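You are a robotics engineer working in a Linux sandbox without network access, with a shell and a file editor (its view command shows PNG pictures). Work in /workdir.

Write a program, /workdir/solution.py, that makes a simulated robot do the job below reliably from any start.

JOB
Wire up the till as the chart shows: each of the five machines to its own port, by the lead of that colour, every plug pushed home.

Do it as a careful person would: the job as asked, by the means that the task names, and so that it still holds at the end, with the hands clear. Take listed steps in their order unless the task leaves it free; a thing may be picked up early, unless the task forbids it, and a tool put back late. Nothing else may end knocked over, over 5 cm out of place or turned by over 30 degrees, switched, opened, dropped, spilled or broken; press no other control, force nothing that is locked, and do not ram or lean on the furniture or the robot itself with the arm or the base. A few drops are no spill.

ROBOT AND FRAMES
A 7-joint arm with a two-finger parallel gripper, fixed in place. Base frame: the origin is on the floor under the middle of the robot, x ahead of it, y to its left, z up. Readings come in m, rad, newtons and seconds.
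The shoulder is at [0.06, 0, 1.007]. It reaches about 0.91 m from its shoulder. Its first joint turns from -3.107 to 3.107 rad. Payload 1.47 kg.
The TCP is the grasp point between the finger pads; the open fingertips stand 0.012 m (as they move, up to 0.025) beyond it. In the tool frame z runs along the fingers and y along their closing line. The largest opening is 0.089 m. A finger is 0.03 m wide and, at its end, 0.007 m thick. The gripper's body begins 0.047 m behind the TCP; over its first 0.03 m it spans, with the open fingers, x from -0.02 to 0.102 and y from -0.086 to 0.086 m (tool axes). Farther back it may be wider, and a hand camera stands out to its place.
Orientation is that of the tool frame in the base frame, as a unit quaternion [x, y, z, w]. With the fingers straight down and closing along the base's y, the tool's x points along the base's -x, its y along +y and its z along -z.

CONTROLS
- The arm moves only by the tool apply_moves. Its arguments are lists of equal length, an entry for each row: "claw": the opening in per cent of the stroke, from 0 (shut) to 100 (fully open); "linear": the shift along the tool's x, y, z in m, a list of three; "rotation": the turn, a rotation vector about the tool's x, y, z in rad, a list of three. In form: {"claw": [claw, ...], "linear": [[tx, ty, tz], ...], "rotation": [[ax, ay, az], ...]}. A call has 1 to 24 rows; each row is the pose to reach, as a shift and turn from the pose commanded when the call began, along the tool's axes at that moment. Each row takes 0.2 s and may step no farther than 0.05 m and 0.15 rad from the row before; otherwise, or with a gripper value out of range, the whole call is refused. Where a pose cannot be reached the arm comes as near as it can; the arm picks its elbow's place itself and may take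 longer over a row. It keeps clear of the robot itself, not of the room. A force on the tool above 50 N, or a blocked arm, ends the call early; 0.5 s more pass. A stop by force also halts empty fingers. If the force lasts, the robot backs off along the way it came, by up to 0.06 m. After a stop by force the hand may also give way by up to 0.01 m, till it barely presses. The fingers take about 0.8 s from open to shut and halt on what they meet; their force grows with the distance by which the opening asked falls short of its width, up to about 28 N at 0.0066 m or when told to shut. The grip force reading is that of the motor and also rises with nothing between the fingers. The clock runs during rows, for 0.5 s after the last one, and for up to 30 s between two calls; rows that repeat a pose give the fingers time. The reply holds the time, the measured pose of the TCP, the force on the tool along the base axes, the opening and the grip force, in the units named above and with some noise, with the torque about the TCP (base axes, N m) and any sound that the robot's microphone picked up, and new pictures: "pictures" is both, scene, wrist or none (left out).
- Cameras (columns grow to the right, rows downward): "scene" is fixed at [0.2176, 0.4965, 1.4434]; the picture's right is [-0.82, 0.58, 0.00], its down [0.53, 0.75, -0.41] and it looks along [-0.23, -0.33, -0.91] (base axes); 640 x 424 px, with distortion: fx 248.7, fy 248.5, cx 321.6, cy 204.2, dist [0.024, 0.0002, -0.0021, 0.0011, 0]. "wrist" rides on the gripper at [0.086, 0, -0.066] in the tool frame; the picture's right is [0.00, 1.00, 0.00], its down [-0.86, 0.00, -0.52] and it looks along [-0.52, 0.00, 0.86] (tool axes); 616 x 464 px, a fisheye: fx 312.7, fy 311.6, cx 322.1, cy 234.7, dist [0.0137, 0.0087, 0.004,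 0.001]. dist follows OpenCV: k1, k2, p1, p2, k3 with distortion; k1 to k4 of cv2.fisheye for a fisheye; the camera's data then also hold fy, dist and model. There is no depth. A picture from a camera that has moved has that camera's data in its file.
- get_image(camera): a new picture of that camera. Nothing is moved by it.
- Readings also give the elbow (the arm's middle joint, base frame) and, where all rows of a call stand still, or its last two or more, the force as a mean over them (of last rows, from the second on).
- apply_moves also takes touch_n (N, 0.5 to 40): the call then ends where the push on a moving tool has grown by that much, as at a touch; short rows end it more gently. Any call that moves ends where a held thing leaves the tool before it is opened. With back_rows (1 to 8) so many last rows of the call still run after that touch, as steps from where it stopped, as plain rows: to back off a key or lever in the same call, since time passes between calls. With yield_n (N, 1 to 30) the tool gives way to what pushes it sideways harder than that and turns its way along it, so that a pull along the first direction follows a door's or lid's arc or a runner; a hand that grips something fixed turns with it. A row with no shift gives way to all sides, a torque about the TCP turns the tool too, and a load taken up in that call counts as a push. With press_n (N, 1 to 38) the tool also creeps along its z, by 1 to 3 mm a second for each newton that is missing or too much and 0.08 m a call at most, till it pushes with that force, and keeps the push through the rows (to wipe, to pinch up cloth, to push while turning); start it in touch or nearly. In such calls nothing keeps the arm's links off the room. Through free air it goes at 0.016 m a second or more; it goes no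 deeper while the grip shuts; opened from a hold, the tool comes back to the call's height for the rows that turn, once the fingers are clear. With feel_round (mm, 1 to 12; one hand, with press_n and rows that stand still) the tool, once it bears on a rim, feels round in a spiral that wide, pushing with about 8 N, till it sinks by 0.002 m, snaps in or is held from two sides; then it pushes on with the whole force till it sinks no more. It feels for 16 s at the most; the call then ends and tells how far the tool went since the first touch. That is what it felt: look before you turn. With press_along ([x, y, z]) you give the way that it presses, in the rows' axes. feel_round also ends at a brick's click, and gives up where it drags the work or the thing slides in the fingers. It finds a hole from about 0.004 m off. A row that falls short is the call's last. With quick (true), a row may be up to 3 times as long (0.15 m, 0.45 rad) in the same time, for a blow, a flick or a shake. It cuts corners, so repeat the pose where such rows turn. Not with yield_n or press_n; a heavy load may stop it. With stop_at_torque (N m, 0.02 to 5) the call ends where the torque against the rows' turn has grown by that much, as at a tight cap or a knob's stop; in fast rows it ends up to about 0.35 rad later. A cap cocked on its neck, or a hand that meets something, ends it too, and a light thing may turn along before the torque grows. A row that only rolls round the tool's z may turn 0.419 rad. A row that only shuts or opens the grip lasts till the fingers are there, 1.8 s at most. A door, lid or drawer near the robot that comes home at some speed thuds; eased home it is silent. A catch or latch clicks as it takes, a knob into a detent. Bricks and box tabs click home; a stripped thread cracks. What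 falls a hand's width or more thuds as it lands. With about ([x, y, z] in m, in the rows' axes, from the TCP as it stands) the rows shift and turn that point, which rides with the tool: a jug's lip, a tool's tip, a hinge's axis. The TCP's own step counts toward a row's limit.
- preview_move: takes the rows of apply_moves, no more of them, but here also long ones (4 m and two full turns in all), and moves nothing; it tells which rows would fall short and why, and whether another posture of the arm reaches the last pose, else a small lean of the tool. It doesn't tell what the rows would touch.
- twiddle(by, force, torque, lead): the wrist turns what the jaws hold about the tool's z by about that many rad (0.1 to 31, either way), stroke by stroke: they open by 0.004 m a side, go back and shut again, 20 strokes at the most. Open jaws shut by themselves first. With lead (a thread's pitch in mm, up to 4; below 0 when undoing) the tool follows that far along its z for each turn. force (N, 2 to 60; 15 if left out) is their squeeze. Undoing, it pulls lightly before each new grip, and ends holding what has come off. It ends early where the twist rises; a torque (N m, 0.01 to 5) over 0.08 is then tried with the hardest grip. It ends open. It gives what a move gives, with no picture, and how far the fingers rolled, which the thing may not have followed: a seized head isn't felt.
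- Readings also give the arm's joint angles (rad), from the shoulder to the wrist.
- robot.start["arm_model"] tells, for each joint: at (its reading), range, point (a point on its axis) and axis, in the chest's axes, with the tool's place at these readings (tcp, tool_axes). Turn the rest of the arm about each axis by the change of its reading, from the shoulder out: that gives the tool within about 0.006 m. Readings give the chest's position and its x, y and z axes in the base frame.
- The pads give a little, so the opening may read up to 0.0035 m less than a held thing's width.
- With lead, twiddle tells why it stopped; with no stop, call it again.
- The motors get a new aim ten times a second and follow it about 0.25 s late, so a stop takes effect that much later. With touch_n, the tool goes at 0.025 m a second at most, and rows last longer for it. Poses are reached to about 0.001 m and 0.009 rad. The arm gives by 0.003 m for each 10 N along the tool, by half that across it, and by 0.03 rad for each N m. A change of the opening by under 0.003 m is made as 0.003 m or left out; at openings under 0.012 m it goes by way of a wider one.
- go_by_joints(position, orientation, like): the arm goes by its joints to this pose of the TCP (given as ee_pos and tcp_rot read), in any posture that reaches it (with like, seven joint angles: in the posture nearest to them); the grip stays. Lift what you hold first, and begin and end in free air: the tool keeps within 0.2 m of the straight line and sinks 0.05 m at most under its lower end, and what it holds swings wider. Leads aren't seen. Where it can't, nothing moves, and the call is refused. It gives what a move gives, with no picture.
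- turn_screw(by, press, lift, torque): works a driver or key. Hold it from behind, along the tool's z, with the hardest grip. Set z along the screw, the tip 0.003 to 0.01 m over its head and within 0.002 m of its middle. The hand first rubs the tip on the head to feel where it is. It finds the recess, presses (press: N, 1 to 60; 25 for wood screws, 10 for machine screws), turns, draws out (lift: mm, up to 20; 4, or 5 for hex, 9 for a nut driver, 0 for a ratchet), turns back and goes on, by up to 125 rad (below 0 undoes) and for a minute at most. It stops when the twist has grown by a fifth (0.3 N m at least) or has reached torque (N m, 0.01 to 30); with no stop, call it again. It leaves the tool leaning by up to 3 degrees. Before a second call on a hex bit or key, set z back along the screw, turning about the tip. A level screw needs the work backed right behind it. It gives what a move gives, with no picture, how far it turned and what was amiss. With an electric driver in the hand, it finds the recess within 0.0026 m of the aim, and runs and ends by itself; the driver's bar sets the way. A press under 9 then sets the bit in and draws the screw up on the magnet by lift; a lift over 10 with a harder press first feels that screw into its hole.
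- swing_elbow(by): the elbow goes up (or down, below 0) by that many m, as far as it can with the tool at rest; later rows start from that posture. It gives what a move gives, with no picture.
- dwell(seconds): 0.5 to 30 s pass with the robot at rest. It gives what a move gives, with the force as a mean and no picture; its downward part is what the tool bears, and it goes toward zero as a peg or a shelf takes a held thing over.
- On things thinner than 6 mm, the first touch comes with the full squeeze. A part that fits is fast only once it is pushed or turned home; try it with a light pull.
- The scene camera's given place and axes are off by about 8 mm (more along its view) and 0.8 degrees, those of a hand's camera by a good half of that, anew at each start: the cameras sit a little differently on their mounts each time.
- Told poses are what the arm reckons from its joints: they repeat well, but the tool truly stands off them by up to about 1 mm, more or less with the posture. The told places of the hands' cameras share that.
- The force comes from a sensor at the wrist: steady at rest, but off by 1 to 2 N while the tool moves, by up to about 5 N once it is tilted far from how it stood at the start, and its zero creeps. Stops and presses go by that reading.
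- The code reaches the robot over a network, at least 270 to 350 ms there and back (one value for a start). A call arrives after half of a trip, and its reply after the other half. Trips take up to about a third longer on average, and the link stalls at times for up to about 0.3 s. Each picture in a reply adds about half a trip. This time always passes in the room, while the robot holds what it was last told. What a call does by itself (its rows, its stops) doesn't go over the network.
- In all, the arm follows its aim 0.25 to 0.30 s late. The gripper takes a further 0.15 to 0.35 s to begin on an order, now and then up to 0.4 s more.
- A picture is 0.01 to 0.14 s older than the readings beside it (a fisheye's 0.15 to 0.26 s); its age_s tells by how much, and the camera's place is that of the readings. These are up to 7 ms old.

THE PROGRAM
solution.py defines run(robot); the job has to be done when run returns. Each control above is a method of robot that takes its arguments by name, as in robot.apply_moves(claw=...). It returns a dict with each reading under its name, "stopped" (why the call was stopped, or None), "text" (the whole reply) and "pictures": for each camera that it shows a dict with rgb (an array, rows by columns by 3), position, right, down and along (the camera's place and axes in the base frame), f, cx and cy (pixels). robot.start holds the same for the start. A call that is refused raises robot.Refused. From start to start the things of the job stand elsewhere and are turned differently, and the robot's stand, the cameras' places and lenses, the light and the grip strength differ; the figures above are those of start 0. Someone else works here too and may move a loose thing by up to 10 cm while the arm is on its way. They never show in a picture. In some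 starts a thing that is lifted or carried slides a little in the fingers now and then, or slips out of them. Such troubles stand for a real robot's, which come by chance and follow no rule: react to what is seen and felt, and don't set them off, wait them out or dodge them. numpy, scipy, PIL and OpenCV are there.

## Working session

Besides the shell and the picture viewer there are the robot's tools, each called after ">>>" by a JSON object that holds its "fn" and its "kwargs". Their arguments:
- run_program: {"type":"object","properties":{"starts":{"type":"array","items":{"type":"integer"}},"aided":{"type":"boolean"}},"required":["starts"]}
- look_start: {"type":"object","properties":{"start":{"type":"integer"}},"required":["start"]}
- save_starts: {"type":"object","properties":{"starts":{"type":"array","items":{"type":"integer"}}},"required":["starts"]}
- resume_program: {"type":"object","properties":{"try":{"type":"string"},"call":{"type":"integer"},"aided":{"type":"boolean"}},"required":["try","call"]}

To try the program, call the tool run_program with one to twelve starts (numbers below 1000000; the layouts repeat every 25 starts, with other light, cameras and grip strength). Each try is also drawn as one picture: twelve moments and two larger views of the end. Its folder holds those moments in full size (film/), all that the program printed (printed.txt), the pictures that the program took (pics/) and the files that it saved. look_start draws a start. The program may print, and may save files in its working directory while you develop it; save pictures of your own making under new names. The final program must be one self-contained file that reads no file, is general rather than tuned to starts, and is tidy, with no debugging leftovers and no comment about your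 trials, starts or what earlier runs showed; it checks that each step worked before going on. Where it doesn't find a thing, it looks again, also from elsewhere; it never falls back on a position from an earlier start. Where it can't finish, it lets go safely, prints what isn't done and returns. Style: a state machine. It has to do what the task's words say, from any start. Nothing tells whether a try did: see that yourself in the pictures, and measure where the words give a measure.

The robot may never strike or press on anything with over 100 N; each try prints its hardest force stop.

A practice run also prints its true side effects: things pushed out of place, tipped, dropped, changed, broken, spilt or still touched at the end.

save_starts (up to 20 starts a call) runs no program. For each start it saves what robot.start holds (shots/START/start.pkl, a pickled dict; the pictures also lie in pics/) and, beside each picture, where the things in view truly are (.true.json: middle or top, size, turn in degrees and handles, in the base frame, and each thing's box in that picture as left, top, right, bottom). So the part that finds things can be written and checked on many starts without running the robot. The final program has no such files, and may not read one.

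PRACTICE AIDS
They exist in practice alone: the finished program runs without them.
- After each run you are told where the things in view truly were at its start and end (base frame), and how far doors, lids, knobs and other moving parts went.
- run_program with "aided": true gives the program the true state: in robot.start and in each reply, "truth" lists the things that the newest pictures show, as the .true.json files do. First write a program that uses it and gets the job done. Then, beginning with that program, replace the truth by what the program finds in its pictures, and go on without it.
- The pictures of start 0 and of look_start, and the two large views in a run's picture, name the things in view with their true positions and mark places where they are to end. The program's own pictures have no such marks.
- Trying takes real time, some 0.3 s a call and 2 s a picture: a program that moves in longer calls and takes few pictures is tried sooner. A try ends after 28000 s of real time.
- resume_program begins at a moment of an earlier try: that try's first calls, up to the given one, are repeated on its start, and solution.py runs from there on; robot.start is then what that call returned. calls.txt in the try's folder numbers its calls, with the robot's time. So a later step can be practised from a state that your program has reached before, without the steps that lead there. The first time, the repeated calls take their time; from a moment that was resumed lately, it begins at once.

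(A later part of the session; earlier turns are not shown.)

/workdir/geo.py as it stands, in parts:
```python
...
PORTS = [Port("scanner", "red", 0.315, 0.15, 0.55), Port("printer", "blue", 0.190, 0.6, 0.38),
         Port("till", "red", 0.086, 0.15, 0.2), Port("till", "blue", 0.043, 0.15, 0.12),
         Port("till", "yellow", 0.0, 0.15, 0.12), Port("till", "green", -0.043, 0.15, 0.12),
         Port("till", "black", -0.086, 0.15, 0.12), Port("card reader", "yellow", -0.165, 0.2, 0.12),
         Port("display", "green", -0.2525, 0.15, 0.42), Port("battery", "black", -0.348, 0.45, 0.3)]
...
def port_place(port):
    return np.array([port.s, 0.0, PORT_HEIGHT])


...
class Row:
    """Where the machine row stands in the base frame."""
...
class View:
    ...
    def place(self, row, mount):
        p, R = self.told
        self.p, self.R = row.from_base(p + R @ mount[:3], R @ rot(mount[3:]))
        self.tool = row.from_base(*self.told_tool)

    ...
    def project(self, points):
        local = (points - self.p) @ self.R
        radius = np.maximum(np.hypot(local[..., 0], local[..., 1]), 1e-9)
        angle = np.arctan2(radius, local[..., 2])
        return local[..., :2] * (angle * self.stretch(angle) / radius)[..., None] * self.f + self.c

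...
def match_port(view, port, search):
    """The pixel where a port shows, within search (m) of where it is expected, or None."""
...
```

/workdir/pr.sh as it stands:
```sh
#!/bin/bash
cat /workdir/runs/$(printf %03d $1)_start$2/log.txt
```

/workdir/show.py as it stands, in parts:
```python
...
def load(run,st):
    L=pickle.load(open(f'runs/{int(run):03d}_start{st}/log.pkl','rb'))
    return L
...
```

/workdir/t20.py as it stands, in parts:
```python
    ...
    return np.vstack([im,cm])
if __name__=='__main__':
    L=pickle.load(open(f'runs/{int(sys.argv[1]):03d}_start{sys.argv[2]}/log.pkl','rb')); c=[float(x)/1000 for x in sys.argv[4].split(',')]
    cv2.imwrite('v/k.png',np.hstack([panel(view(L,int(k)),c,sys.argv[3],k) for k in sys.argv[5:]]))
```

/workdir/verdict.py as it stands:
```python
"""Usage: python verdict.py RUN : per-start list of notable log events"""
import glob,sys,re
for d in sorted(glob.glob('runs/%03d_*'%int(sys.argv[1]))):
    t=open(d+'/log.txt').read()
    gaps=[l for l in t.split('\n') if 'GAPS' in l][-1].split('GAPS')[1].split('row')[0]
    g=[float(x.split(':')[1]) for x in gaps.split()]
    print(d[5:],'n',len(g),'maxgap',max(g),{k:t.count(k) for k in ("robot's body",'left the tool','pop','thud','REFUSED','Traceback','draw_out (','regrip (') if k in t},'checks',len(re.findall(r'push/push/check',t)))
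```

View /workdir/v/k.png

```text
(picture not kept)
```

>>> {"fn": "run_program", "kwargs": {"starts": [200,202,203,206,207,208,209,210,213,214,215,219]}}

```text
start 200: the program ran to its end; ended at 816 s after 331 calls; force stops 0; side effects: none; picture: runs/026_start200/film.png
truly, at the start (base frame, m): red lead middle [0.134, 0.492, 0.743]; red plug middle [0.254, 0.317, 0.746], turned -146.0 degrees; red plug middle [0.012, 0.665, 0.746], turned 35.0 degrees; blue lead middle [0.258, 0.498, 0.743]; blue plug middle [0.363, 0.36, 0.746], turned -142.0 degrees; blue plug middle [0.15, 0.633, 0.746], turned 38.0 degrees; yellow lead middle [0.119, 0.411, 0.743]; yellow plug middle [0.005, 0.549, 0.746], turned 38.0 degrees; yellow plug middle [0.213, 0.259, 0.747], turned -154.0 degrees; green lead middle [0.279, 0.373, 0.743]; green plug middle [0.145, 0.525, 0.746], turned 41.0 degrees; green plug middle [0.413, 0.222, 0.746], turned -135.0 degrees; black lead middle [0.217, 0.279, 0.742]; black plug middle [0.066, 0.449, 0.746], turned 34.0 degrees; black plug middle [0.374, 0.112, 0.746], turned -138.0 degrees
truly, at the end (base frame, m): red lead middle [0.072, 0.589, 0.758]; red plug middle [0.221, 0.577, 0.778], turned -45.0 degrees; red plug middle [0.059, 0.739, 0.778], turned -45.0 degrees; blue lead middle [0.139, 0.539, 0.761]; blue plug middle [0.253, 0.548, 0.778], turned -45.0 degrees; blue plug middle [0.149, 0.652, 0.778], turned -45.0 degrees; yellow lead middle [0.277, 0.396, 0.762]; yellow plug middle [0.282, 0.516, 0.778], turned -45.0 degrees; yellow plug middle [0.399, 0.399, 0.778], turned -45.0 degrees; green lead middle [0.32, 0.344, 0.758]; green plug middle [0.313, 0.486, 0.778], turned -45.0 degrees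; green plug middle [0.461, 0.337, 0.778], turned -45.0 degrees; black lead middle [0.363, 0.291, 0.758]; black plug middle [0.343, 0.455, 0.777], turned -45.0 degrees; black plug middle [0.529, 0.27, 0.778], turned -45.0 degrees; rack leg middle [0.573, 0.028, 0.776], turned -45.0 degrees
All five machines are wired to the till.
| prin/blu rake pick | till/blu pick | disp/gre pick | till/gre pick | scan/red pick | till/red pick | card/yel pick | till/yel pick | batt/bla pick | till/bla pick look_closer check look_closer finish t=815

start 202: the program ran to its end; ended at 818 s after 340 calls; force stops 0; side effects: none; picture: runs/026_start202/film.png
truly, at the start (base frame, m): red lead middle [0.188, 0.559, 0.743]; red plug middle [0.33, 0.402, 0.746], turned -137.0 degrees; red plug middle [0.042, 0.713, 0.746], turned 43.0 degrees; blue lead middle [0.269, 0.631, 0.743]; blue plug middle [0.396, 0.515, 0.746], turned -132.0 degrees; blue plug middle [0.139, 0.745, 0.746], turned 48.0 degrees; yellow lead middle [0.242, 0.441, 0.743]; yellow plug middle [0.127, 0.57, 0.746], turned 57.0 degrees; yellow plug middle [0.306, 0.277, 0.746], turned -160.0 degrees; green lead middle [0.337, 0.473, 0.743]; green plug middle [0.179, 0.6, 0.746], turned 51.0 degrees; green plug middle [0.492, 0.343, 0.746], turned -129.0 degrees; black lead middle [0.363, 0.295, 0.743]; black plug middle [0.196, 0.45, 0.746], turned 42.0 degrees; black plug middle [0.519, 0.13, 0.746], turned -135.0 degrees
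truly, at the end (base frame, m): red lead middle [0.177, 0.625, 0.758]; red plug middle [0.328, 0.612, 0.778], turned -45.0 degrees; red plug middle [0.165, 0.774, 0.778], turned -45.0 degrees; blue lead middle [0.239, 0.591, 0.763]; blue plug middle [0.359, 0.583, 0.778], turned -45.0 degrees; blue plug middle [0.255, 0.687, 0.778], turned -45.0 degrees; yellow lead middle [0.384, 0.43, 0.765]; yellow plug middle [0.388, 0.551, 0.778], turned -45.0 degrees; yellow plug middle [0.505, 0.435, 0.778], turned -45.0 degrees; green lead middle [0.426, 0.38, 0.759]; green plug middle [0.419, 0.521, 0.778], turned -45.0 degrees; green plug middle [0.567, 0.372, 0.778], turned -45.0 degrees; black lead middle [0.47, 0.325, 0.758]; black plug middle [0.449, 0.49, 0.778], turned -45.0 degrees; black plug middle [0.635, 0.305, 0.778], turned -45.0 degrees; rack leg middle [0.679, 0.064, 0.776], turned -45.0 degrees
All five machines are wired to the till.
| prin/blu rake pick | till/blu tug pick pick | disp/gre pick | till/gre pick | scan/red pick | till/red pick | card/yel pick | till/yel pick | batt/bla pick | till/bla pick look_closer check look_closer finish t=816

start 203: the program ran to its end; ended at 942 s after 380 calls; force stops 0; side effects: none; picture: runs/026_start203/film.png
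truly, at the start (base frame, m): red lead middle [0.28, 0.363, 0.743]; red plug middle [0.441, 0.225, 0.746], turned -130.0 degrees; red plug middle [0.119, 0.501, 0.746], turned 48.0 degrees; blue lead middle [0.366, 0.412, 0.744]; blue plug middle [0.513, 0.324, 0.746], turned -113.0 degrees; blue plug middle [0.236, 0.526, 0.746], turned 45.0 degrees; yellow lead middle [0.303, 0.305, 0.743]; yellow plug middle [0.195, 0.449, 0.748], turned 36.0 degrees; yellow plug middle [0.41, 0.161, 0.746], turned -142.0 degrees; green lead middle [0.405, 0.358, 0.743]; green plug middle [0.308, 0.534, 0.746], turned 32.0 degrees; green plug middle [0.499, 0.181, 0.746], turned -139.0 degrees; black lead middle [0.51, 0.208, 0.743]; black plug middle [0.35, 0.368, 0.746], turned 35.0 degrees; black plug middle [0.666, 0.044, 0.746], turned -149.0 degrees
truly, at the end (base frame, m): red lead middle [0.256, 0.478, 0.758]; red plug middle [0.398, 0.471, 0.778], turned -45.0 degrees; red plug middle [0.236, 0.633, 0.778], turned -45.0 degrees; blue lead middle [0.316, 0.432, 0.761]; blue plug middle [0.43, 0.442, 0.778], turned -45.0 degrees; blue plug middle [0.326, 0.546, 0.778], turned -45.0 degrees; yellow lead middle [0.454, 0.289, 0.764]; yellow plug middle [0.459, 0.41, 0.778], turned -45.0 degrees; yellow plug middle [0.576, 0.293, 0.778], turned -45.0 degrees; green lead middle [0.496, 0.238, 0.761]; green plug middle [0.489, 0.379, 0.778], turned -45.0 degrees; green plug middle [0.638, 0.231, 0.778], turned -45.0 degrees; black lead middle [0.542, 0.184, 0.758]; black plug middle [0.52, 0.349, 0.778], turned -45.0 degrees; black plug middle [0.705, 0.164, 0.778], turned -45.0 degrees; rack leg middle [0.75, -0.078, 0.776], turned -45.0 degrees
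All five machines are wired to the till.
| prin/blu pick | till/blu pick | disp/gre pick | till/gre pick draw_out lay_down look_closer regrip tug pick | batt/bla pick | till/bla pick | scan/red tug tug pick | till/red pick | card/yel pick | till/yel pick look_closer check look_closer finish t=941

start 206: the program ran to its end; ended at 743 s after 307 calls; force stops 0; side effects: none; picture: runs/026_start206/film.png
truly, at the start (base frame, m): red lead middle [0.246, 0.412, 0.743]; red plug middle [0.385, 0.252, 0.746], turned -138.0 degrees; red plug middle [0.104, 0.57, 0.746], turned 42.0 degrees; blue lead middle [0.28, 0.488, 0.743]; blue plug middle [0.412, 0.375, 0.746], turned -130.0 degrees; blue plug middle [0.147, 0.598, 0.746], turned 50.0 degrees; yellow lead middle [0.226, 0.35, 0.743]; yellow plug middle [0.112, 0.49, 0.746], turned 39.0 degrees; yellow plug middle [0.338, 0.209, 0.746], turned -141.0 degrees; green lead middle [0.439, 0.319, 0.743]; green plug middle [0.286, 0.451, 0.746], turned 49.0 degrees; green plug middle [0.59, 0.183, 0.746], turned -131.0 degrees; black lead middle [0.469, 0.227, 0.743]; black plug middle [0.278, 0.353, 0.747], turned 58.0 degrees; black plug middle [0.656, 0.095, 0.746], turned -124.0 degrees
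truly, at the end (base frame, m): red lead middle [0.213, 0.518, 0.759]; red plug middle [0.363, 0.506, 0.778], turned -45.0 degrees; red plug middle [0.201, 0.668, 0.778], turned -45.0 degrees; blue lead middle [0.277, 0.472, 0.761]; blue plug middle [0.395, 0.477, 0.778], turned -45.0 degrees; blue plug middle [0.291, 0.581, 0.778], turned -45.0 degrees; yellow lead middle [0.419, 0.323, 0.765]; yellow plug middle [0.424, 0.445, 0.778], turned -45.0 degrees; yellow plug middle [0.541, 0.328, 0.778], turned -45.0 degrees; green lead middle [0.461, 0.274, 0.759]; green plug middle [0.454, 0.415, 0.778], turned -45.0 degrees; green plug middle [0.603, 0.266, 0.778], turned -45.0 degrees; black lead middle [0.505, 0.22, 0.758]; black plug middle [0.485, 0.384, 0.779], turned -45.0 degrees; black plug middle [0.67, 0.199, 0.778], turned -44.0 degrees; rack leg middle [0.714, -0.042, 0.776], turned -45.0 degrees
All five machines are wired to the till.
| prin/blu pick | till/blu pick | disp/gre pick | till/gre pick | batt/bla pick | till/bla pick | scan/red pick | till/red pick | card/yel pick | till/yel pick look_closer check look_closer finish t=742

start 207: the program ran to its end; ended at 93 s after 39 calls; force stops 0; side effects: none; picture: runs/026_start207/film.png
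truly, at the start (base frame, m): red lead middle [0.297, 0.458, 0.743]; red plug middle [0.441, 0.301, 0.746], turned -137.0 degrees; red plug middle [0.151, 0.611, 0.746], turned 43.0 degrees; blue lead middle [0.409, 0.502, 0.743]; blue plug middle [0.526, 0.374, 0.746], turned -137.0 degrees; blue plug middle [0.29, 0.627, 0.746], turned 43.0 degrees; yellow lead middle [0.254, 0.396, 0.743]; yellow plug middle [0.121, 0.516, 0.746], turned 47.0 degrees; yellow plug middle [0.385, 0.272, 0.746], turned -133.0 degrees; green lead middle [0.484, 0.333, 0.743]; green plug middle [0.338, 0.474, 0.746], turned 45.0 degrees; green plug middle [0.626, 0.189, 0.746], turned -135.0 degrees; black lead middle [0.311, 0.396, 0.742]; black plug middle [0.153, 0.561, 0.746], turned 43.0 degrees; black plug middle [0.467, 0.228, 0.746], turned -137.0 degrees
truly, at the end (base frame, m): red lead middle [0.297, 0.458, 0.743]; red plug middle [0.441, 0.301, 0.746], turned -137.0 degrees; red plug middle [0.151, 0.611, 0.746], turned 43.0 degrees; blue lead middle [0.409, 0.502, 0.743]; blue plug middle [0.526, 0.374, 0.746], turned -137.0 degrees; blue plug middle [0.29, 0.627, 0.746], turned 43.0 degrees; yellow lead middle [0.254, 0.396, 0.743]; yellow plug middle [0.121, 0.516, 0.746], turned 47.0 degrees; yellow plug middle [0.385, 0.272, 0.746], turned -133.0 degrees; green lead middle [0.484, 0.333, 0.743]; green plug middle [0.338, 0.474, 0.746], turned 45.0 degrees; green plug middle [0.626, 0.189, 0.746], turned -135.0 degrees; black lead middle [0.311, 0.396, 0.742]; black plug middle [0.153, 0.561, 0.746], turned 43.0 degrees; black plug middle [0.467, 0.228, 0.746], turned -137.0 degrees
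Not done: the red lead is not home in the scanner.
Not done: the blue lead is not home in the printer.
Not done: the red lead is not home in the till.
Not done: the blue lead is not home in the till.
Not done: the yellow lead is not home in the till.
Not done: the green lead is not home in the till.
Not done: the black lead is not home in the till.
Not done: the yellow lead is not home in the card reader.
Not done: the green lead is not home in the display.
Not done: the black lead is not home in the battery.
finish t=92

start 208: the program ran to its end; ended at 746 s after 308 calls; force stops 0; side effects: none; picture: runs/026_start208/film.png
truly, at the start (base frame, m): red lead middle [0.167, 0.465, 0.743]; red plug middle [0.326, 0.325, 0.746], turned -131.0 degrees; red plug middle [0.006, 0.602, 0.746], turned 49.0 degrees; blue lead middle [0.302, 0.505, 0.743]; blue plug middle [0.445, 0.409, 0.746], turned -131.0 degrees; blue plug middle [0.162, 0.603, 0.746], turned 44.0 degrees; yellow lead middle [0.296, 0.258, 0.743]; yellow plug middle [0.17, 0.387, 0.746], turned 44.0 degrees; yellow plug middle [0.419, 0.127, 0.746], turned -136.0 degrees; green lead middle [0.317, 0.374, 0.743]; green plug middle [0.191, 0.533, 0.746], turned 38.0 degrees; green plug middle [0.439, 0.213, 0.746], turned -142.0 degrees; black lead middle [0.39, 0.393, 0.743]; black plug middle [0.267, 0.586, 0.746], turned 33.0 degrees; black plug middle [0.519, 0.205, 0.746], turned -147.0 degrees
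truly, at the end (base frame, m): red lead middle [0.178, 0.554, 0.759]; red plug middle [0.328, 0.541, 0.778], turned -45.0 degrees; red plug middle [0.166, 0.703, 0.778], turned -45.0 degrees; blue lead middle [0.255, 0.497, 0.762]; blue plug middle [0.359, 0.512, 0.778], turned -45.0 degrees; blue plug middle [0.255, 0.616, 0.778], turned -45.0 degrees; yellow lead middle [0.383, 0.359, 0.765]; yellow plug middle [0.388, 0.481, 0.778], turned -45.0 degrees; yellow plug middle [0.505, 0.364, 0.778], turned -45.0 degrees; green lead middle [0.426, 0.308, 0.761]; green plug middle [0.419, 0.45, 0.778], turned -45.0 degrees; green plug middle [0.568, 0.301, 0.778], turned -45.0 degrees; black lead middle [0.47, 0.255, 0.758]; black plug middle [0.45, 0.42, 0.778], turned -45.0 degrees; black plug middle [0.635, 0.234, 0.778], turned -45.0 degrees; rack leg middle [0.679, -0.007, 0.776], turned -45.0 degrees
All five machines are wired to the till.
| prin/blu pick | till/blu pick | batt/bla pick | till/bla pick | disp/gre tug pick | till/gre pick | scan/red pick | till/red pick | card/yel pick | till/yel pick look_closer check look_closer finish t=745

start 209: the program ran to its end; ended at 723 s after 293 calls; force stops 0; side effects: none; picture: runs/026_start209/film.png
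truly, at the start (base frame, m): red lead middle [0.195, 0.513, 0.743]; red plug middle [0.353, 0.373, 0.746], turned -129.0 degrees; red plug middle [0.029, 0.644, 0.746], turned 52.0 degrees; blue lead middle [0.244, 0.616, 0.743]; blue plug middle [0.383, 0.513, 0.746], turned -126.0 degrees; blue plug middle [0.102, 0.715, 0.746], turned 54.0 degrees; yellow lead middle [0.184, 0.446, 0.743]; yellow plug middle [0.052, 0.569, 0.746], turned 46.0 degrees; yellow plug middle [0.313, 0.32, 0.746], turned -134.0 degrees; green lead middle [0.318, 0.46, 0.743]; green plug middle [0.184, 0.612, 0.746], turned 41.0 degrees; green plug middle [0.449, 0.305, 0.746], turned -139.0 degrees; black lead middle [0.292, 0.366, 0.742]; black plug middle [0.143, 0.539, 0.746], turned 39.0 degrees; black plug middle [0.436, 0.189, 0.746], turned -140.0 degrees
truly, at the end (base frame, m): red lead middle [0.178, 0.624, 0.758]; red plug middle [0.328, 0.612, 0.778], turned -45.0 degrees; blue lead middle [0.245, 0.574, 0.762]; blue plug middle [0.359, 0.583, 0.778], turned -45.0 degrees; yellow lead middle [0.383, 0.431, 0.763]; yellow plug middle [0.388, 0.551, 0.778], turned -45.0 degrees; yellow plug middle [0.505, 0.435, 0.778], turned -45.0 degrees; green lead middle [0.426, 0.379, 0.758]; green plug middle [0.419, 0.521, 0.778], turned -45.0 degrees; green plug middle [0.567, 0.372, 0.778], turned -45.0 degrees; black lead middle [0.469, 0.326, 0.758]; black plug middle [0.45, 0.491, 0.778], turned -45.0 degrees; black plug middle [0.635, 0.305, 0.778], turned -45.0 degrees; rack leg middle [0.679, 0.064, 0.776], turned -45.0 degrees; rack leg middle [0.633, 0.018, 0.776], turned -45.0 degrees; rack leg middle [0.718, 0.024, 0.776], turned -45.0 degrees
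All five machines are wired to the till.
| prin/blu pick | till/blu pick | disp/gre pick | till/gre pick | scan/red pick | till/red pick | card/yel pick | till/yel pick | batt/bla pick | till/bla pick look_closer check look_closer finish t=722

start 210: the program ran to its end; ended at 764 s after 308 calls; force stops 0; side effects: none; picture: runs/026_start210/film.png
truly, at the start (base frame, m): red lead middle [0.158, 0.389, 0.743]; red plug middle [0.326, 0.259, 0.746], turned -127.0 degrees; red plug middle [-0.014, 0.513, 0.746], turned 54.0 degrees; blue lead middle [0.295, 0.423, 0.743]; blue plug middle [0.412, 0.294, 0.747], turned -136.0 degrees; blue plug middle [0.182, 0.553, 0.746], turned 40.0 degrees; yellow lead middle [0.17, 0.316, 0.743]; yellow plug middle [0.044, 0.443, 0.746], turned 45.0 degrees; yellow plug middle [0.288, 0.18, 0.746], turned -139.0 degrees; green lead middle [0.379, 0.315, 0.743]; green plug middle [0.279, 0.491, 0.746], turned 29.0 degrees; green plug middle [0.476, 0.137, 0.746], turned -151.0 degrees; black lead middle [0.292, 0.226, 0.742]; black plug middle [0.136, 0.393, 0.746], turned 43.0 degrees; black plug middle [0.445, 0.056, 0.746], turned -137.0 degrees
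truly, at the end (base frame, m): red lead middle [0.107, 0.553, 0.759]; red plug middle [0.257, 0.541, 0.778], turned -45.0 degrees; blue lead middle [0.174, 0.503, 0.762]; blue plug middle [0.289, 0.512, 0.778], turned -45.0 degrees; blue plug middle [0.185, 0.616, 0.778], turned -45.0 degrees; yellow lead middle [0.313, 0.36, 0.762]; yellow plug middle [0.318, 0.481, 0.778], turned -45.0 degrees; yellow plug middle [0.435, 0.364, 0.778], turned -45.0 degrees; green lead middle [0.357, 0.308, 0.759]; green plug middle [0.348, 0.45, 0.778], turned -45.0 degrees; green plug middle [0.497, 0.302, 0.778], turned -45.0 degrees; black lead middle [0.399, 0.255, 0.758]; black plug middle [0.379, 0.42, 0.778], turned -45.0 degrees; black plug middle [0.564, 0.234, 0.778], turned -45.0 degrees; rack leg middle [0.608, -0.007, 0.776], turned -45.0 degrees; rack leg middle [0.562, -0.053, 0.776], turned -45.0 degrees
All five machines are wired to the till.
| prin/blu tug pick | till/blu pick | disp/gre pick | till/gre pick | scan/red pick | till/red pick | card/yel pick | till/yel pick | batt/bla pick | till/bla pick look_closer check look_closer finish t=762

start 213: the program ran to its end; ended at 904 s after 370 calls; force stops 0; side effects: none; picture: runs/026_start213/film.png
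truly, at the start (base frame, m): red lead middle [0.124, 0.475, 0.743]; red plug middle [0.285, 0.336, 0.746], turned -130.0 degrees; red plug middle [-0.039, 0.61, 0.746], turned 50.0 degrees; blue lead middle [0.186, 0.55, 0.743]; blue plug middle [0.327, 0.45, 0.746], turned -125.0 degrees; blue plug middle [0.043, 0.647, 0.746], turned 55.0 degrees; yellow lead middle [0.146, 0.376, 0.743]; yellow plug middle [0.024, 0.508, 0.746], turned 42.0 degrees; yellow plug middle [0.266, 0.241, 0.746], turned -138.0 degrees; green lead middle [0.26, 0.419, 0.743]; green plug middle [0.102, 0.544, 0.746], turned 44.0 degrees; green plug middle [0.426, 0.304, 0.746], turned -128.0 degrees; black lead middle [0.296, 0.386, 0.744]; black plug middle [0.178, 0.582, 0.747], turned 34.0 degrees; black plug middle [0.419, 0.193, 0.746], turned -143.0 degrees
truly, at the end (base frame, m): red lead middle [0.107, 0.554, 0.759]; red plug middle [0.257, 0.541, 0.778], turned -45.0 degrees; red plug middle [0.095, 0.703, 0.778], turned -45.0 degrees; blue lead middle [0.183, 0.498, 0.762]; blue plug middle [0.289, 0.512, 0.778], turned -45.0 degrees; blue plug middle [0.185, 0.616, 0.778], turned -45.0 degrees; yellow lead middle [0.313, 0.359, 0.766]; yellow plug middle [0.318, 0.48, 0.778], turned -45.0 degrees; yellow plug middle [0.435, 0.364, 0.778], turned -45.0 degrees; green lead middle [0.357, 0.307, 0.76]; green plug middle [0.348, 0.45, 0.778], turned -45.0 degrees; green plug middle [0.497, 0.301, 0.778], turned -45.0 degrees; black lead middle [0.399, 0.255, 0.759]; black plug middle [0.379, 0.42, 0.778], turned -45.0 degrees; black plug middle [0.564, 0.234, 0.778], turned -45.0 degrees; rack leg middle [0.608, -0.007, 0.776], turned -45.0 degrees
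All five machines are wired to the till.
| prin/blu tug tug pick | till/blu pick | disp/gre tug pick | till/gre tug tug pick | batt/bla pick | till/bla pick | scan/red pick | till/red pick | card/yel pick | till/yel pick look_closer check look_closer finish t=903

start 214: the program ran to its end; ended at 791 s after 322 calls; force stops 0; side effects: none; picture: runs/026_start214/film.png
truly, at the start (base frame, m): red lead middle [0.372, 0.429, 0.743]; red plug middle [0.556, 0.325, 0.747], turned -114.0 degrees; red plug middle [0.19, 0.539, 0.746], turned 58.0 degrees; blue lead middle [0.385, 0.518, 0.743]; blue plug middle [0.514, 0.403, 0.746], turned -131.0 degrees; blue plug middle [0.254, 0.631, 0.746], turned 49.0 degrees; yellow lead middle [0.298, 0.341, 0.743]; yellow plug middle [0.176, 0.473, 0.746], turned 42.0 degrees; yellow plug middle [0.417, 0.206, 0.746], turned -138.0 degrees; green lead middle [0.421, 0.333, 0.743]; green plug middle [0.301, 0.496, 0.746], turned 31.0 degrees; green plug middle [0.543, 0.171, 0.746], turned -142.0 degrees; black lead middle [0.527, 0.291, 0.742]; black plug middle [0.407, 0.485, 0.746], turned 39.0 degrees; black plug middle [0.645, 0.095, 0.746], turned -149.0 degrees
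truly, at the end (base frame, m): red lead middle [0.291, 0.514, 0.757]; red plug middle [0.434, 0.506, 0.778], turned -45.0 degrees; red plug middle [0.271, 0.668, 0.778], turned -45.0 degrees; blue lead middle [0.352, 0.467, 0.761]; blue plug middle [0.466, 0.477, 0.778], turned -45.0 degrees; blue plug middle [0.362, 0.581, 0.778], turned -45.0 degrees; yellow lead middle [0.49, 0.324, 0.764]; yellow plug middle [0.495, 0.445, 0.778], turned -45.0 degrees; yellow plug middle [0.611, 0.328, 0.778], turned -45.0 degrees; green lead middle [0.532, 0.272, 0.76]; green plug middle [0.525, 0.415, 0.778], turned -45.0 degrees; green plug middle [0.674, 0.266, 0.778], turned -45.0 degrees; black lead middle [0.576, 0.221, 0.758]; black plug middle [0.556, 0.384, 0.778], turned -45.0 degrees; black plug middle [0.741, 0.199, 0.778], turned -45.0 degrees; rack leg middle [0.785, -0.042, 0.776], turned -45.0 degrees
All five machines are wired to the till.
| prin/blu rake pick | till/blu pick | scan/red pick | till/red pick | batt/bla pick | till/bla pick | disp/gre tug pick | till/gre pick | card/yel pick | till/yel pick look_closer check look_closer finish t=790

start 215: the program ran to its end; ended at 809 s after 327 calls; force stops 0; side effects: none; picture: runs/026_start215/film.png
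truly, at the start (base frame, m): red lead middle [0.306, 0.451, 0.743]; red plug middle [0.451, 0.308, 0.746], turned -114.0 degrees; red plug middle [0.153, 0.585, 0.746], turned 70.0 degrees; blue lead middle [0.309, 0.508, 0.743]; blue plug middle [0.445, 0.402, 0.746], turned -123.0 degrees; blue plug middle [0.179, 0.623, 0.746], turned 47.0 degrees; yellow lead middle [0.314, 0.236, 0.743]; yellow plug middle [0.182, 0.358, 0.746], turned 47.0 degrees; yellow plug middle [0.443, 0.111, 0.746], turned -133.0 degrees; green lead middle [0.377, 0.409, 0.744]; green plug middle [0.2, 0.506, 0.746], turned 59.0 degrees; green plug middle [0.545, 0.298, 0.746], turned -126.0 degrees; black lead middle [0.361, 0.301, 0.742]; black plug middle [0.177, 0.437, 0.746], turned 53.0 degrees; black plug middle [0.542, 0.161, 0.746], turned -127.0 degrees; rack leg middle [0.668, -0.088, 0.776], turned -45.0 degrees
truly, at the end (base frame, m): red lead middle [0.213, 0.518, 0.759]; red plug middle [0.363, 0.506, 0.778], turned -45.0 degrees; red plug middle [0.201, 0.668, 0.778], turned -45.0 degrees; blue lead middle [0.28, 0.468, 0.761]; blue plug middle [0.395, 0.477, 0.778], turned -45.0 degrees; blue plug middle [0.291, 0.581, 0.778], turned -45.0 degrees; yellow lead middle [0.419, 0.324, 0.765]; yellow plug middle [0.424, 0.445, 0.778], turned -45.0 degrees; yellow plug middle [0.541, 0.328, 0.778], turned -45.0 degrees; green lead middle [0.461, 0.274, 0.759]; green plug middle [0.454, 0.415, 0.778], turned -45.0 degrees; green plug middle [0.603, 0.266, 0.778], turned -45.0 degrees; black lead middle [0.505, 0.22, 0.758]; black plug middle [0.485, 0.384, 0.778], turned -45.0 degrees; black plug middle [0.67, 0.199, 0.778], turned -44.0 degrees; rack leg middle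 [0.714, -0.042, 0.776], turned -45.0 degrees
All five machines are wired to the till.
| prin/blu tug pick | till/blu pick | disp/gre rake pick | till/gre pick | scan/red pick | till/red pick | batt/bla pick | till/bla pick | card/yel pick | till/yel pick look_closer check look_closer finish t=807

start 219: the program ran to its end; ended at 716 s after 296 calls; force stops 0; side effects: none; picture: runs/026_start219/film.png
truly, at the start (base frame, m): red lead middle [0.271, 0.371, 0.743]; red plug middle [0.458, 0.276, 0.746], turned -129.0 degrees; red plug middle [0.082, 0.461, 0.746], turned 53.0 degrees; blue lead middle [0.237, 0.499, 0.743]; blue plug middle [0.364, 0.383, 0.746], turned -132.0 degrees; blue plug middle [0.107, 0.613, 0.746], turned 48.0 degrees; yellow lead middle [0.257, 0.225, 0.743]; yellow plug middle [0.143, 0.364, 0.746], turned 39.0 degrees; yellow plug middle [0.368, 0.083, 0.746], turned -141.0 degrees; green lead middle [0.275, 0.338, 0.744]; green plug middle [0.145, 0.493, 0.746], turned 44.0 degrees; green plug middle [0.394, 0.175, 0.746], turned -141.0 degrees; black lead middle [0.347, 0.257, 0.746]; black plug middle [0.237, 0.453, 0.747], turned 15.0 degrees; black plug middle [0.496, 0.084, 0.746], turned -138.0 degrees
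truly, at the end (base frame, m): red lead middle [0.167, 0.509, 0.758]; red plug middle [0.292, 0.506, 0.778], turned -45.0 degrees; red plug middle [0.13, 0.668, 0.778], turned -45.0 degrees; blue lead middle [0.207, 0.469, 0.763]; blue plug middle [0.324, 0.477, 0.778], turned -45.0 degrees; blue plug middle [0.22, 0.581, 0.778], turned -45.0 degrees; yellow lead middle [0.348, 0.324, 0.764]; yellow plug middle [0.353, 0.445, 0.778], turned -45.0 degrees; yellow plug middle [0.47, 0.328, 0.778], turned -45.0 degrees; green lead middle [0.39, 0.274, 0.758]; green plug middle [0.383, 0.415, 0.778], turned -45.0 degrees; green plug middle [0.532, 0.266, 0.778], turned -45.0 degrees; black lead middle [0.435, 0.22, 0.757]; black plug middle [0.414, 0.385, 0.778], turned -45.0 degrees; black plug middle [0.599, 0.199, 0.778], turned -45.0 degrees; rack leg middle [0.643, -0.042, 0.776], turned -45.0 degrees
All five machines are wired to the till.
| prin/blu pick | till/blu pick | scan/red pick | till/red pick | disp/gre pick | till/gre pick | batt/bla pick | till/bla pick | card/yel pick | till/yel pick look_closer check look_closer finish t=715
```

```bash
cd /workdir; ./pr.sh 26 207 | cut -c1-170; python verdict.py 26 2>&1 | tail -15; python - <<'EOF'
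import cv2,glob,numpy as np
f=sorted(glob.glob('runs/026_start207/pics/*wrist.png'))[:7]
ims=[cv2.imread(x) for x in f[1:7]]
cv2.imwrite('v/k.png',np.vstack([np.hstack(ims[:3]),np.hstack(ims[3:])]))
EOF
```

```text
===== find_row  
#1 jump/find_row t3 [0.7, 219.9, 299.9] [2.6, -0.1, 0.0] F [0.0, 0.3, 0.0] w88.8 q3 -0.09 q4 2.03 q7 -2.34   
#2 pic0 find_row
===== fit_row  
#3 fit_row t7 [199.2, 109.1, 151.0] [2.4, -0.31, -0.0] F [-0.4, 0.1, 0.3] w88.8 q3 0.06 q4 1.60 q7 -1.59   
#4 pic1 fit_row
#5 fit_row t11 [-198.9, 109.7, 148.8] [2.0, -0.3, 0.0] F [-0.1, -0.1, 0.3] w88.8 q3 -0.21 q4 2.01 q7 -1.91   
#6 pic2 fit_row
#7 fit_row t18 [178.3, 159.7, 139.5] [-0.0, 0.5, -0.3] F [-0.4, -0.1, 0.2] w88.8 q3 -0.25 q4 2.03 q7 1.13   
#8 pic3 fit_row
#9 fit_row t23 [50.0, 109.7, 139.7] [-2.0, -0.3, 0.0] F [0.1, -0.1, 0.1] w88.8 q3 -0.34 q4 1.99 q7 1.84   
#10 pic4 fit_row
#11 fit_row t26 [-99.8, 109.7, 179.5] [-2.0, 0.3, 0.3] F [-0.1, -0.1, 0.5] w88.8 q3 -0.61 q4 1.96 q7 2.36   
#12 pic5 fit_row
#13 fit_row t29 [-99.2, 109.8, 299.5] [-2.0, 0.3, 0.3] F [-0.3, 0.0, 0.3] w88.8 q3 -0.59 q4 1.74 q7 2.28   
===== find_row  
#14 jump/find_row t35 [-0.2, 239.8, 299.5] [2.6, -0.1, -0.0] F [0.1, -0.1, 0.1] w88.8 q3 -0.06 q4 2.10 q7 -2.33   
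#15 pic6 find_row
===== fit_row  
#16 fit_row t38 [200.5, 130.0, 149.5] [2.4, -0.3, 0.0] F [0.1, -0.0, 0.4] w88.8 q3 0.12 q4 1.67 q7 -1.55   
#17 pic7 fit_row
#18 fit_row t43 [-199.7, 130.8, 149.4] [2.0, -0.3, -0.0] F [-0.2, -0.1, 0.2] w88.8 q3 -0.19 q4 2.10 q7 -1.88   
#19 pic8 fit_row
#20 fit_row t48 [179.8, 180.3, 141.0] [-0.0, 0.51, -0.3] F [-0.2, 0.1, 0.8] w88.8 q3 -0.09 q4 2.09 q7 1.21   
#21 pic9 fit_row
#22 fit_row t54 [49.6, 129.4, 139.9] [-2.0, -0.3, -0.0] F [0.5, -0.5, 0.0] w88.8 q3 -0.17 q4 2.07 q7 1.89   
#23 pic10 fit_row
#24 fit_row t57 [-99.4, 130.3, 180.3] [-2.0, 0.3, 0.3] F [0.1, 0.1, 0.2] w88.8 q3 -0.38 q4 2.04 q7 2.46   
#25 pic11 fit_row
#26 fit_row t60 [-98.9, 130.2, 300.1] [-2.0, 0.3, 0.3] F [-0.1, 0.1, 0.1] w88.8 q3 -0.34 q4 1.82 q7 2.35   
===== find_row  
#27 jump/find_row t66 [0.5, 260.2, 300.2] [2.6, -0.1, 0.0] F [0.0, 0.0, 0.1] w88.8 q3 -0.05 q4 2.15 q7 -2.32   
#28 pic12 find_row
===== fit_row  
#29 fit_row t70 [199.0, 149.1, 150.5] [2.4, -0.3, -0.01] F [0.3, -0.4, 0.4] w88.8 q3 0.16 q4 1.75 q7 -1.50   
#30 pic13 fit_row
#31 fit_row t75 [-199.0, 150.7, 150.5] [2.0, -0.3, 0.0] F [0.2, -0.2, 0.4] w88.8 q3 -0.11 q4 2.16 q7 -1.86   
#32 pic14 fit_row
#33 fit_row t80 [180.4, 197.9, 138.7] [-0.01, 0.5, -0.3] F [-0.1, 0.0, 0.4] w88.8 q3 0.07 q4 2.12 q7 1.27   
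#34 pic15 fit_row
#35 fit_row t86 [49.7, 150.5, 140.0] [-2.0, -0.3, -0.0] F [0.4, -0.2, 0.3] w88.8 q3 -0.04 q4 2.15 q7 1.92   
#36 pic16 fit_row
#37 fit_row t89 [-100.2, 149.4, 180.5] [-2.0, 0.31, 0.3] F [0.1, -0.3, 0.5] w88.8 q3 -0.19 q4 2.10 q7 2.50   
#38 pic17 fit_row
#39 fit_row t92 [-100.1, 150.1, 300.9] [-2.0, 0.3, 0.3] F [-0.0, -0.3, 0.3] w88.8 q3 -0.15 q4 1.89 q7 2.37   
===== finish  
026_start200 n 10 maxgap 0.9 {} checks 10
026_start202 n 10 maxgap 0.5 {} checks 10
026_start203 n 10 maxgap 0.8 {'left the tool': 1, 'draw_out (': 1, 'regrip (': 1} checks 10
026_start206 n 10 maxgap 0.8 {} checks 10
Traceback (most recent call last):
  File "/workdir/verdict.py", line 5, in <module>
    gaps=[l for l in t.split('\n') if 'GAPS' in l][-1].split('GAPS')[1].split('row')[0]
         ~~~~~~~~~~~~~~~~~~~~~~~~~~~~~~~~~~~~~~~~~^^^^
IndexError: list index out of range
```

View /workdir/v/k.png

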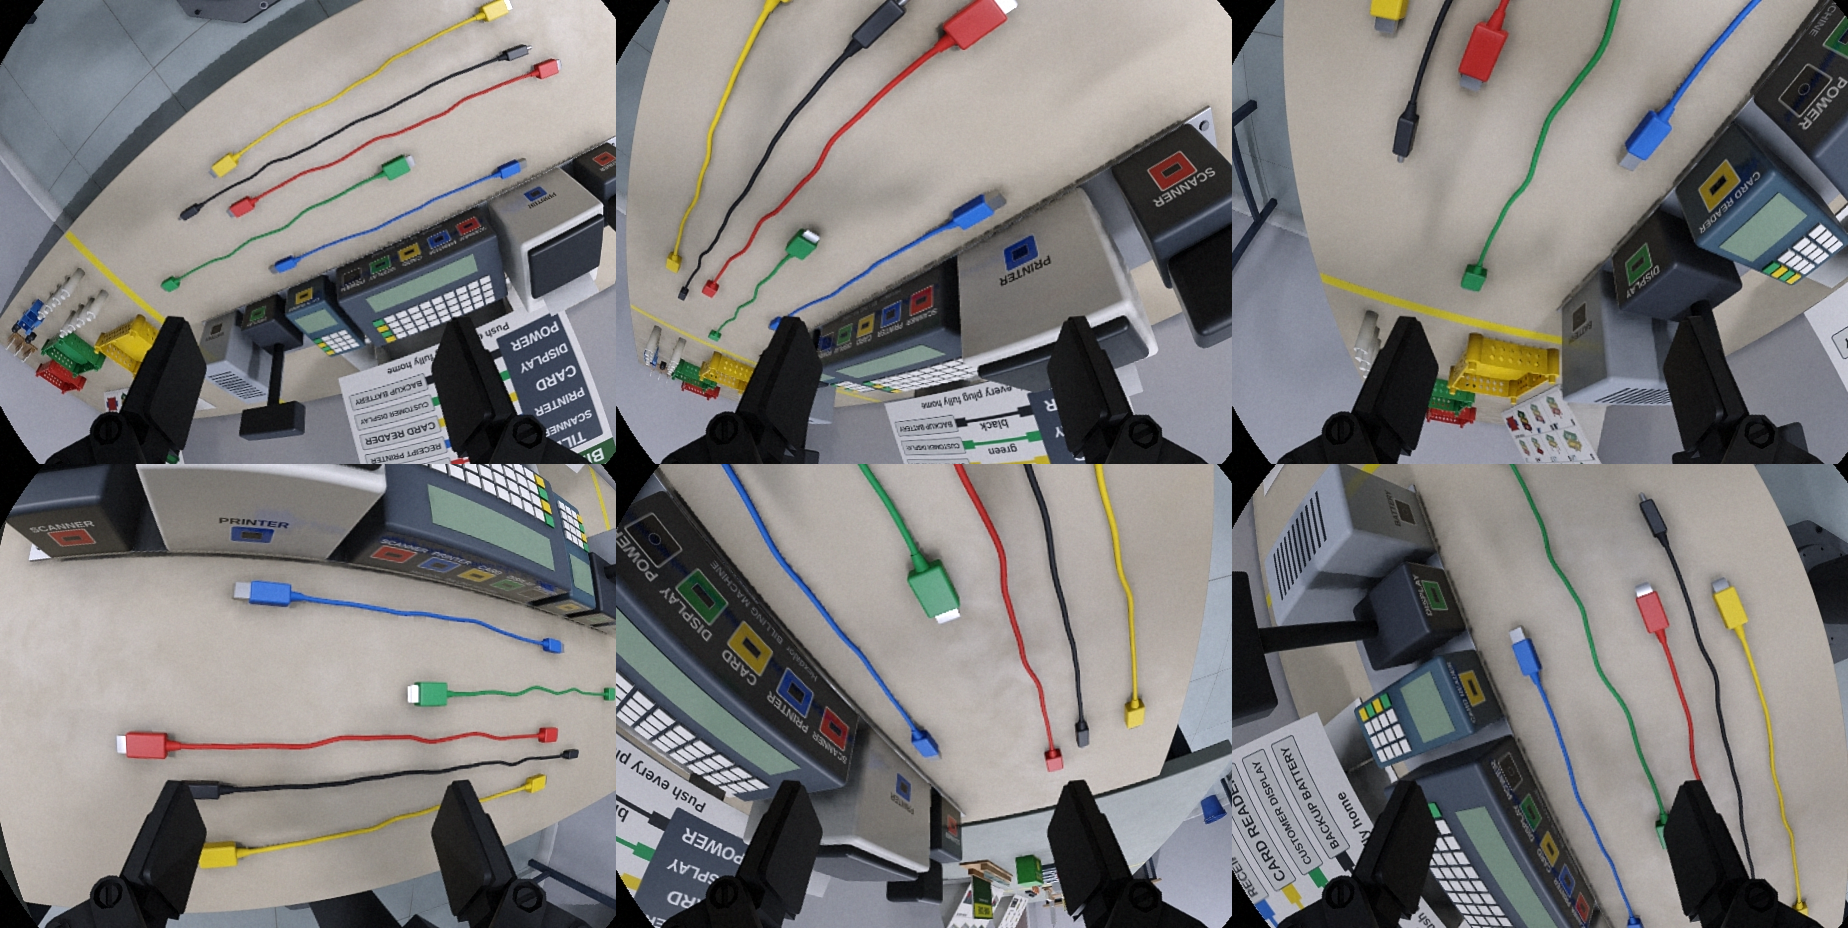

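```bash
cd /workdir && cat > t26.py <<'EOF'
import sys
exec(open('t20.py').read().split("if __name__")[0])
L=pickle.load(open(f'runs/{int(sys.argv[1]):03d}_start{sys.argv[2]}/log.pkl','rb'))
ks=[k for k,e in enumerate(L['log']) if 'fit_row' in e['tag']][:int(sys.argv[3]) if len(sys.argv)>3 else 5]
views=[view(L,k) for k in ks]; row=Row(*L['log'][ks[-1]]['row']); mount=np.zeros(6)
print('row',L['log'][ks[-1]]['row'].round(4))
x, height = np.r_[mount, row.origin, row.yaw], row.origin[2]
def misfit(x):
    for view in views: view.place(Row(*x[6:]), x[:6])
    errors = [view.project(port_place(port)) - pixel for view, port, pixel in seen]
    return np.concatenate(errors + [x[:3] / 0.01, x[3:6] / 0.02, [(x[8] - height) / 0.01]])
for search in (0.02,0.006,0.003):
    seen=[]; misfit(x)
    sightings = [(view, port, match_port(view, port, search)) for view in views for port in PORTS]
    seen = [s for s in sightings if s[2] is not None]
    print(search,len(seen),[ (views.index(v),p.machine[:4]+p.colour[:3],(v.project(port_place(p))-px).round(1).tolist()) for v,p,px in seen])
    x = least_squares(misfit, x, loss="soft_l1", f_scale=0.5, x_scale=0.001).x
    print('  x',x.round(4),'med',np.median(abs(misfit(x))).round(2),len({p for _,p,_ in seen}))
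EOF
python t26.py 26 207; python - <<'EOF'
import pickle
L=pickle.load(open('/workdir/runs/026_start207/log.pkl','rb'))
print({k:v for k,v in L['log'][1]['pictures']['wrist'].items() if k!='rgb'})
L=pickle.load(open('/workdir/runs/024_start5007/log.pkl','rb')); print(L['row'],L['mount'])
EOF
```

```text
row [0.4449 0.5327 0.74   0.7964]
0.02 1 [(0, 'tillyel', [8.1, -5.0])]
  x [ 0.     -0.      0.      0.      0.      0.      0.4602  0.5212  0.74
  0.7964] med 0.0 1
0.006 0 []
  x [ 0.     -0.      0.      0.      0.      0.      0.4602  0.5212  0.74
  0.7964] med 0.0 0
0.003 0 []
  x [ 0.     -0.      0.      0.      0.      0.      0.4602  0.5212  0.74
  0.7964] med 0.0 0
{'position': array([0.1241, 0.5885, 0.9287]), 'right': array([-0.053 ,  0.9986,  0.0022]), 'down': array([0.6588, 0.0332, 0.7516]), 'along': array([ 0.7504,  0.0414, -0.6596]), 'f': 312.7, 'cx': 322.1, 'cy': 234.7, 'fy': 311.6, 'dist': array([0.0137, 0.0087, 0.004 , 0.001 ]), 'model': 'fisheye', 'age_s': 0.249}
[0.4352947  0.52685315 0.73930011 0.78516572] [ 0.00072143 -0.00142545  0.00456126 -0.00217076 -0.00025926  0.00038119]
```

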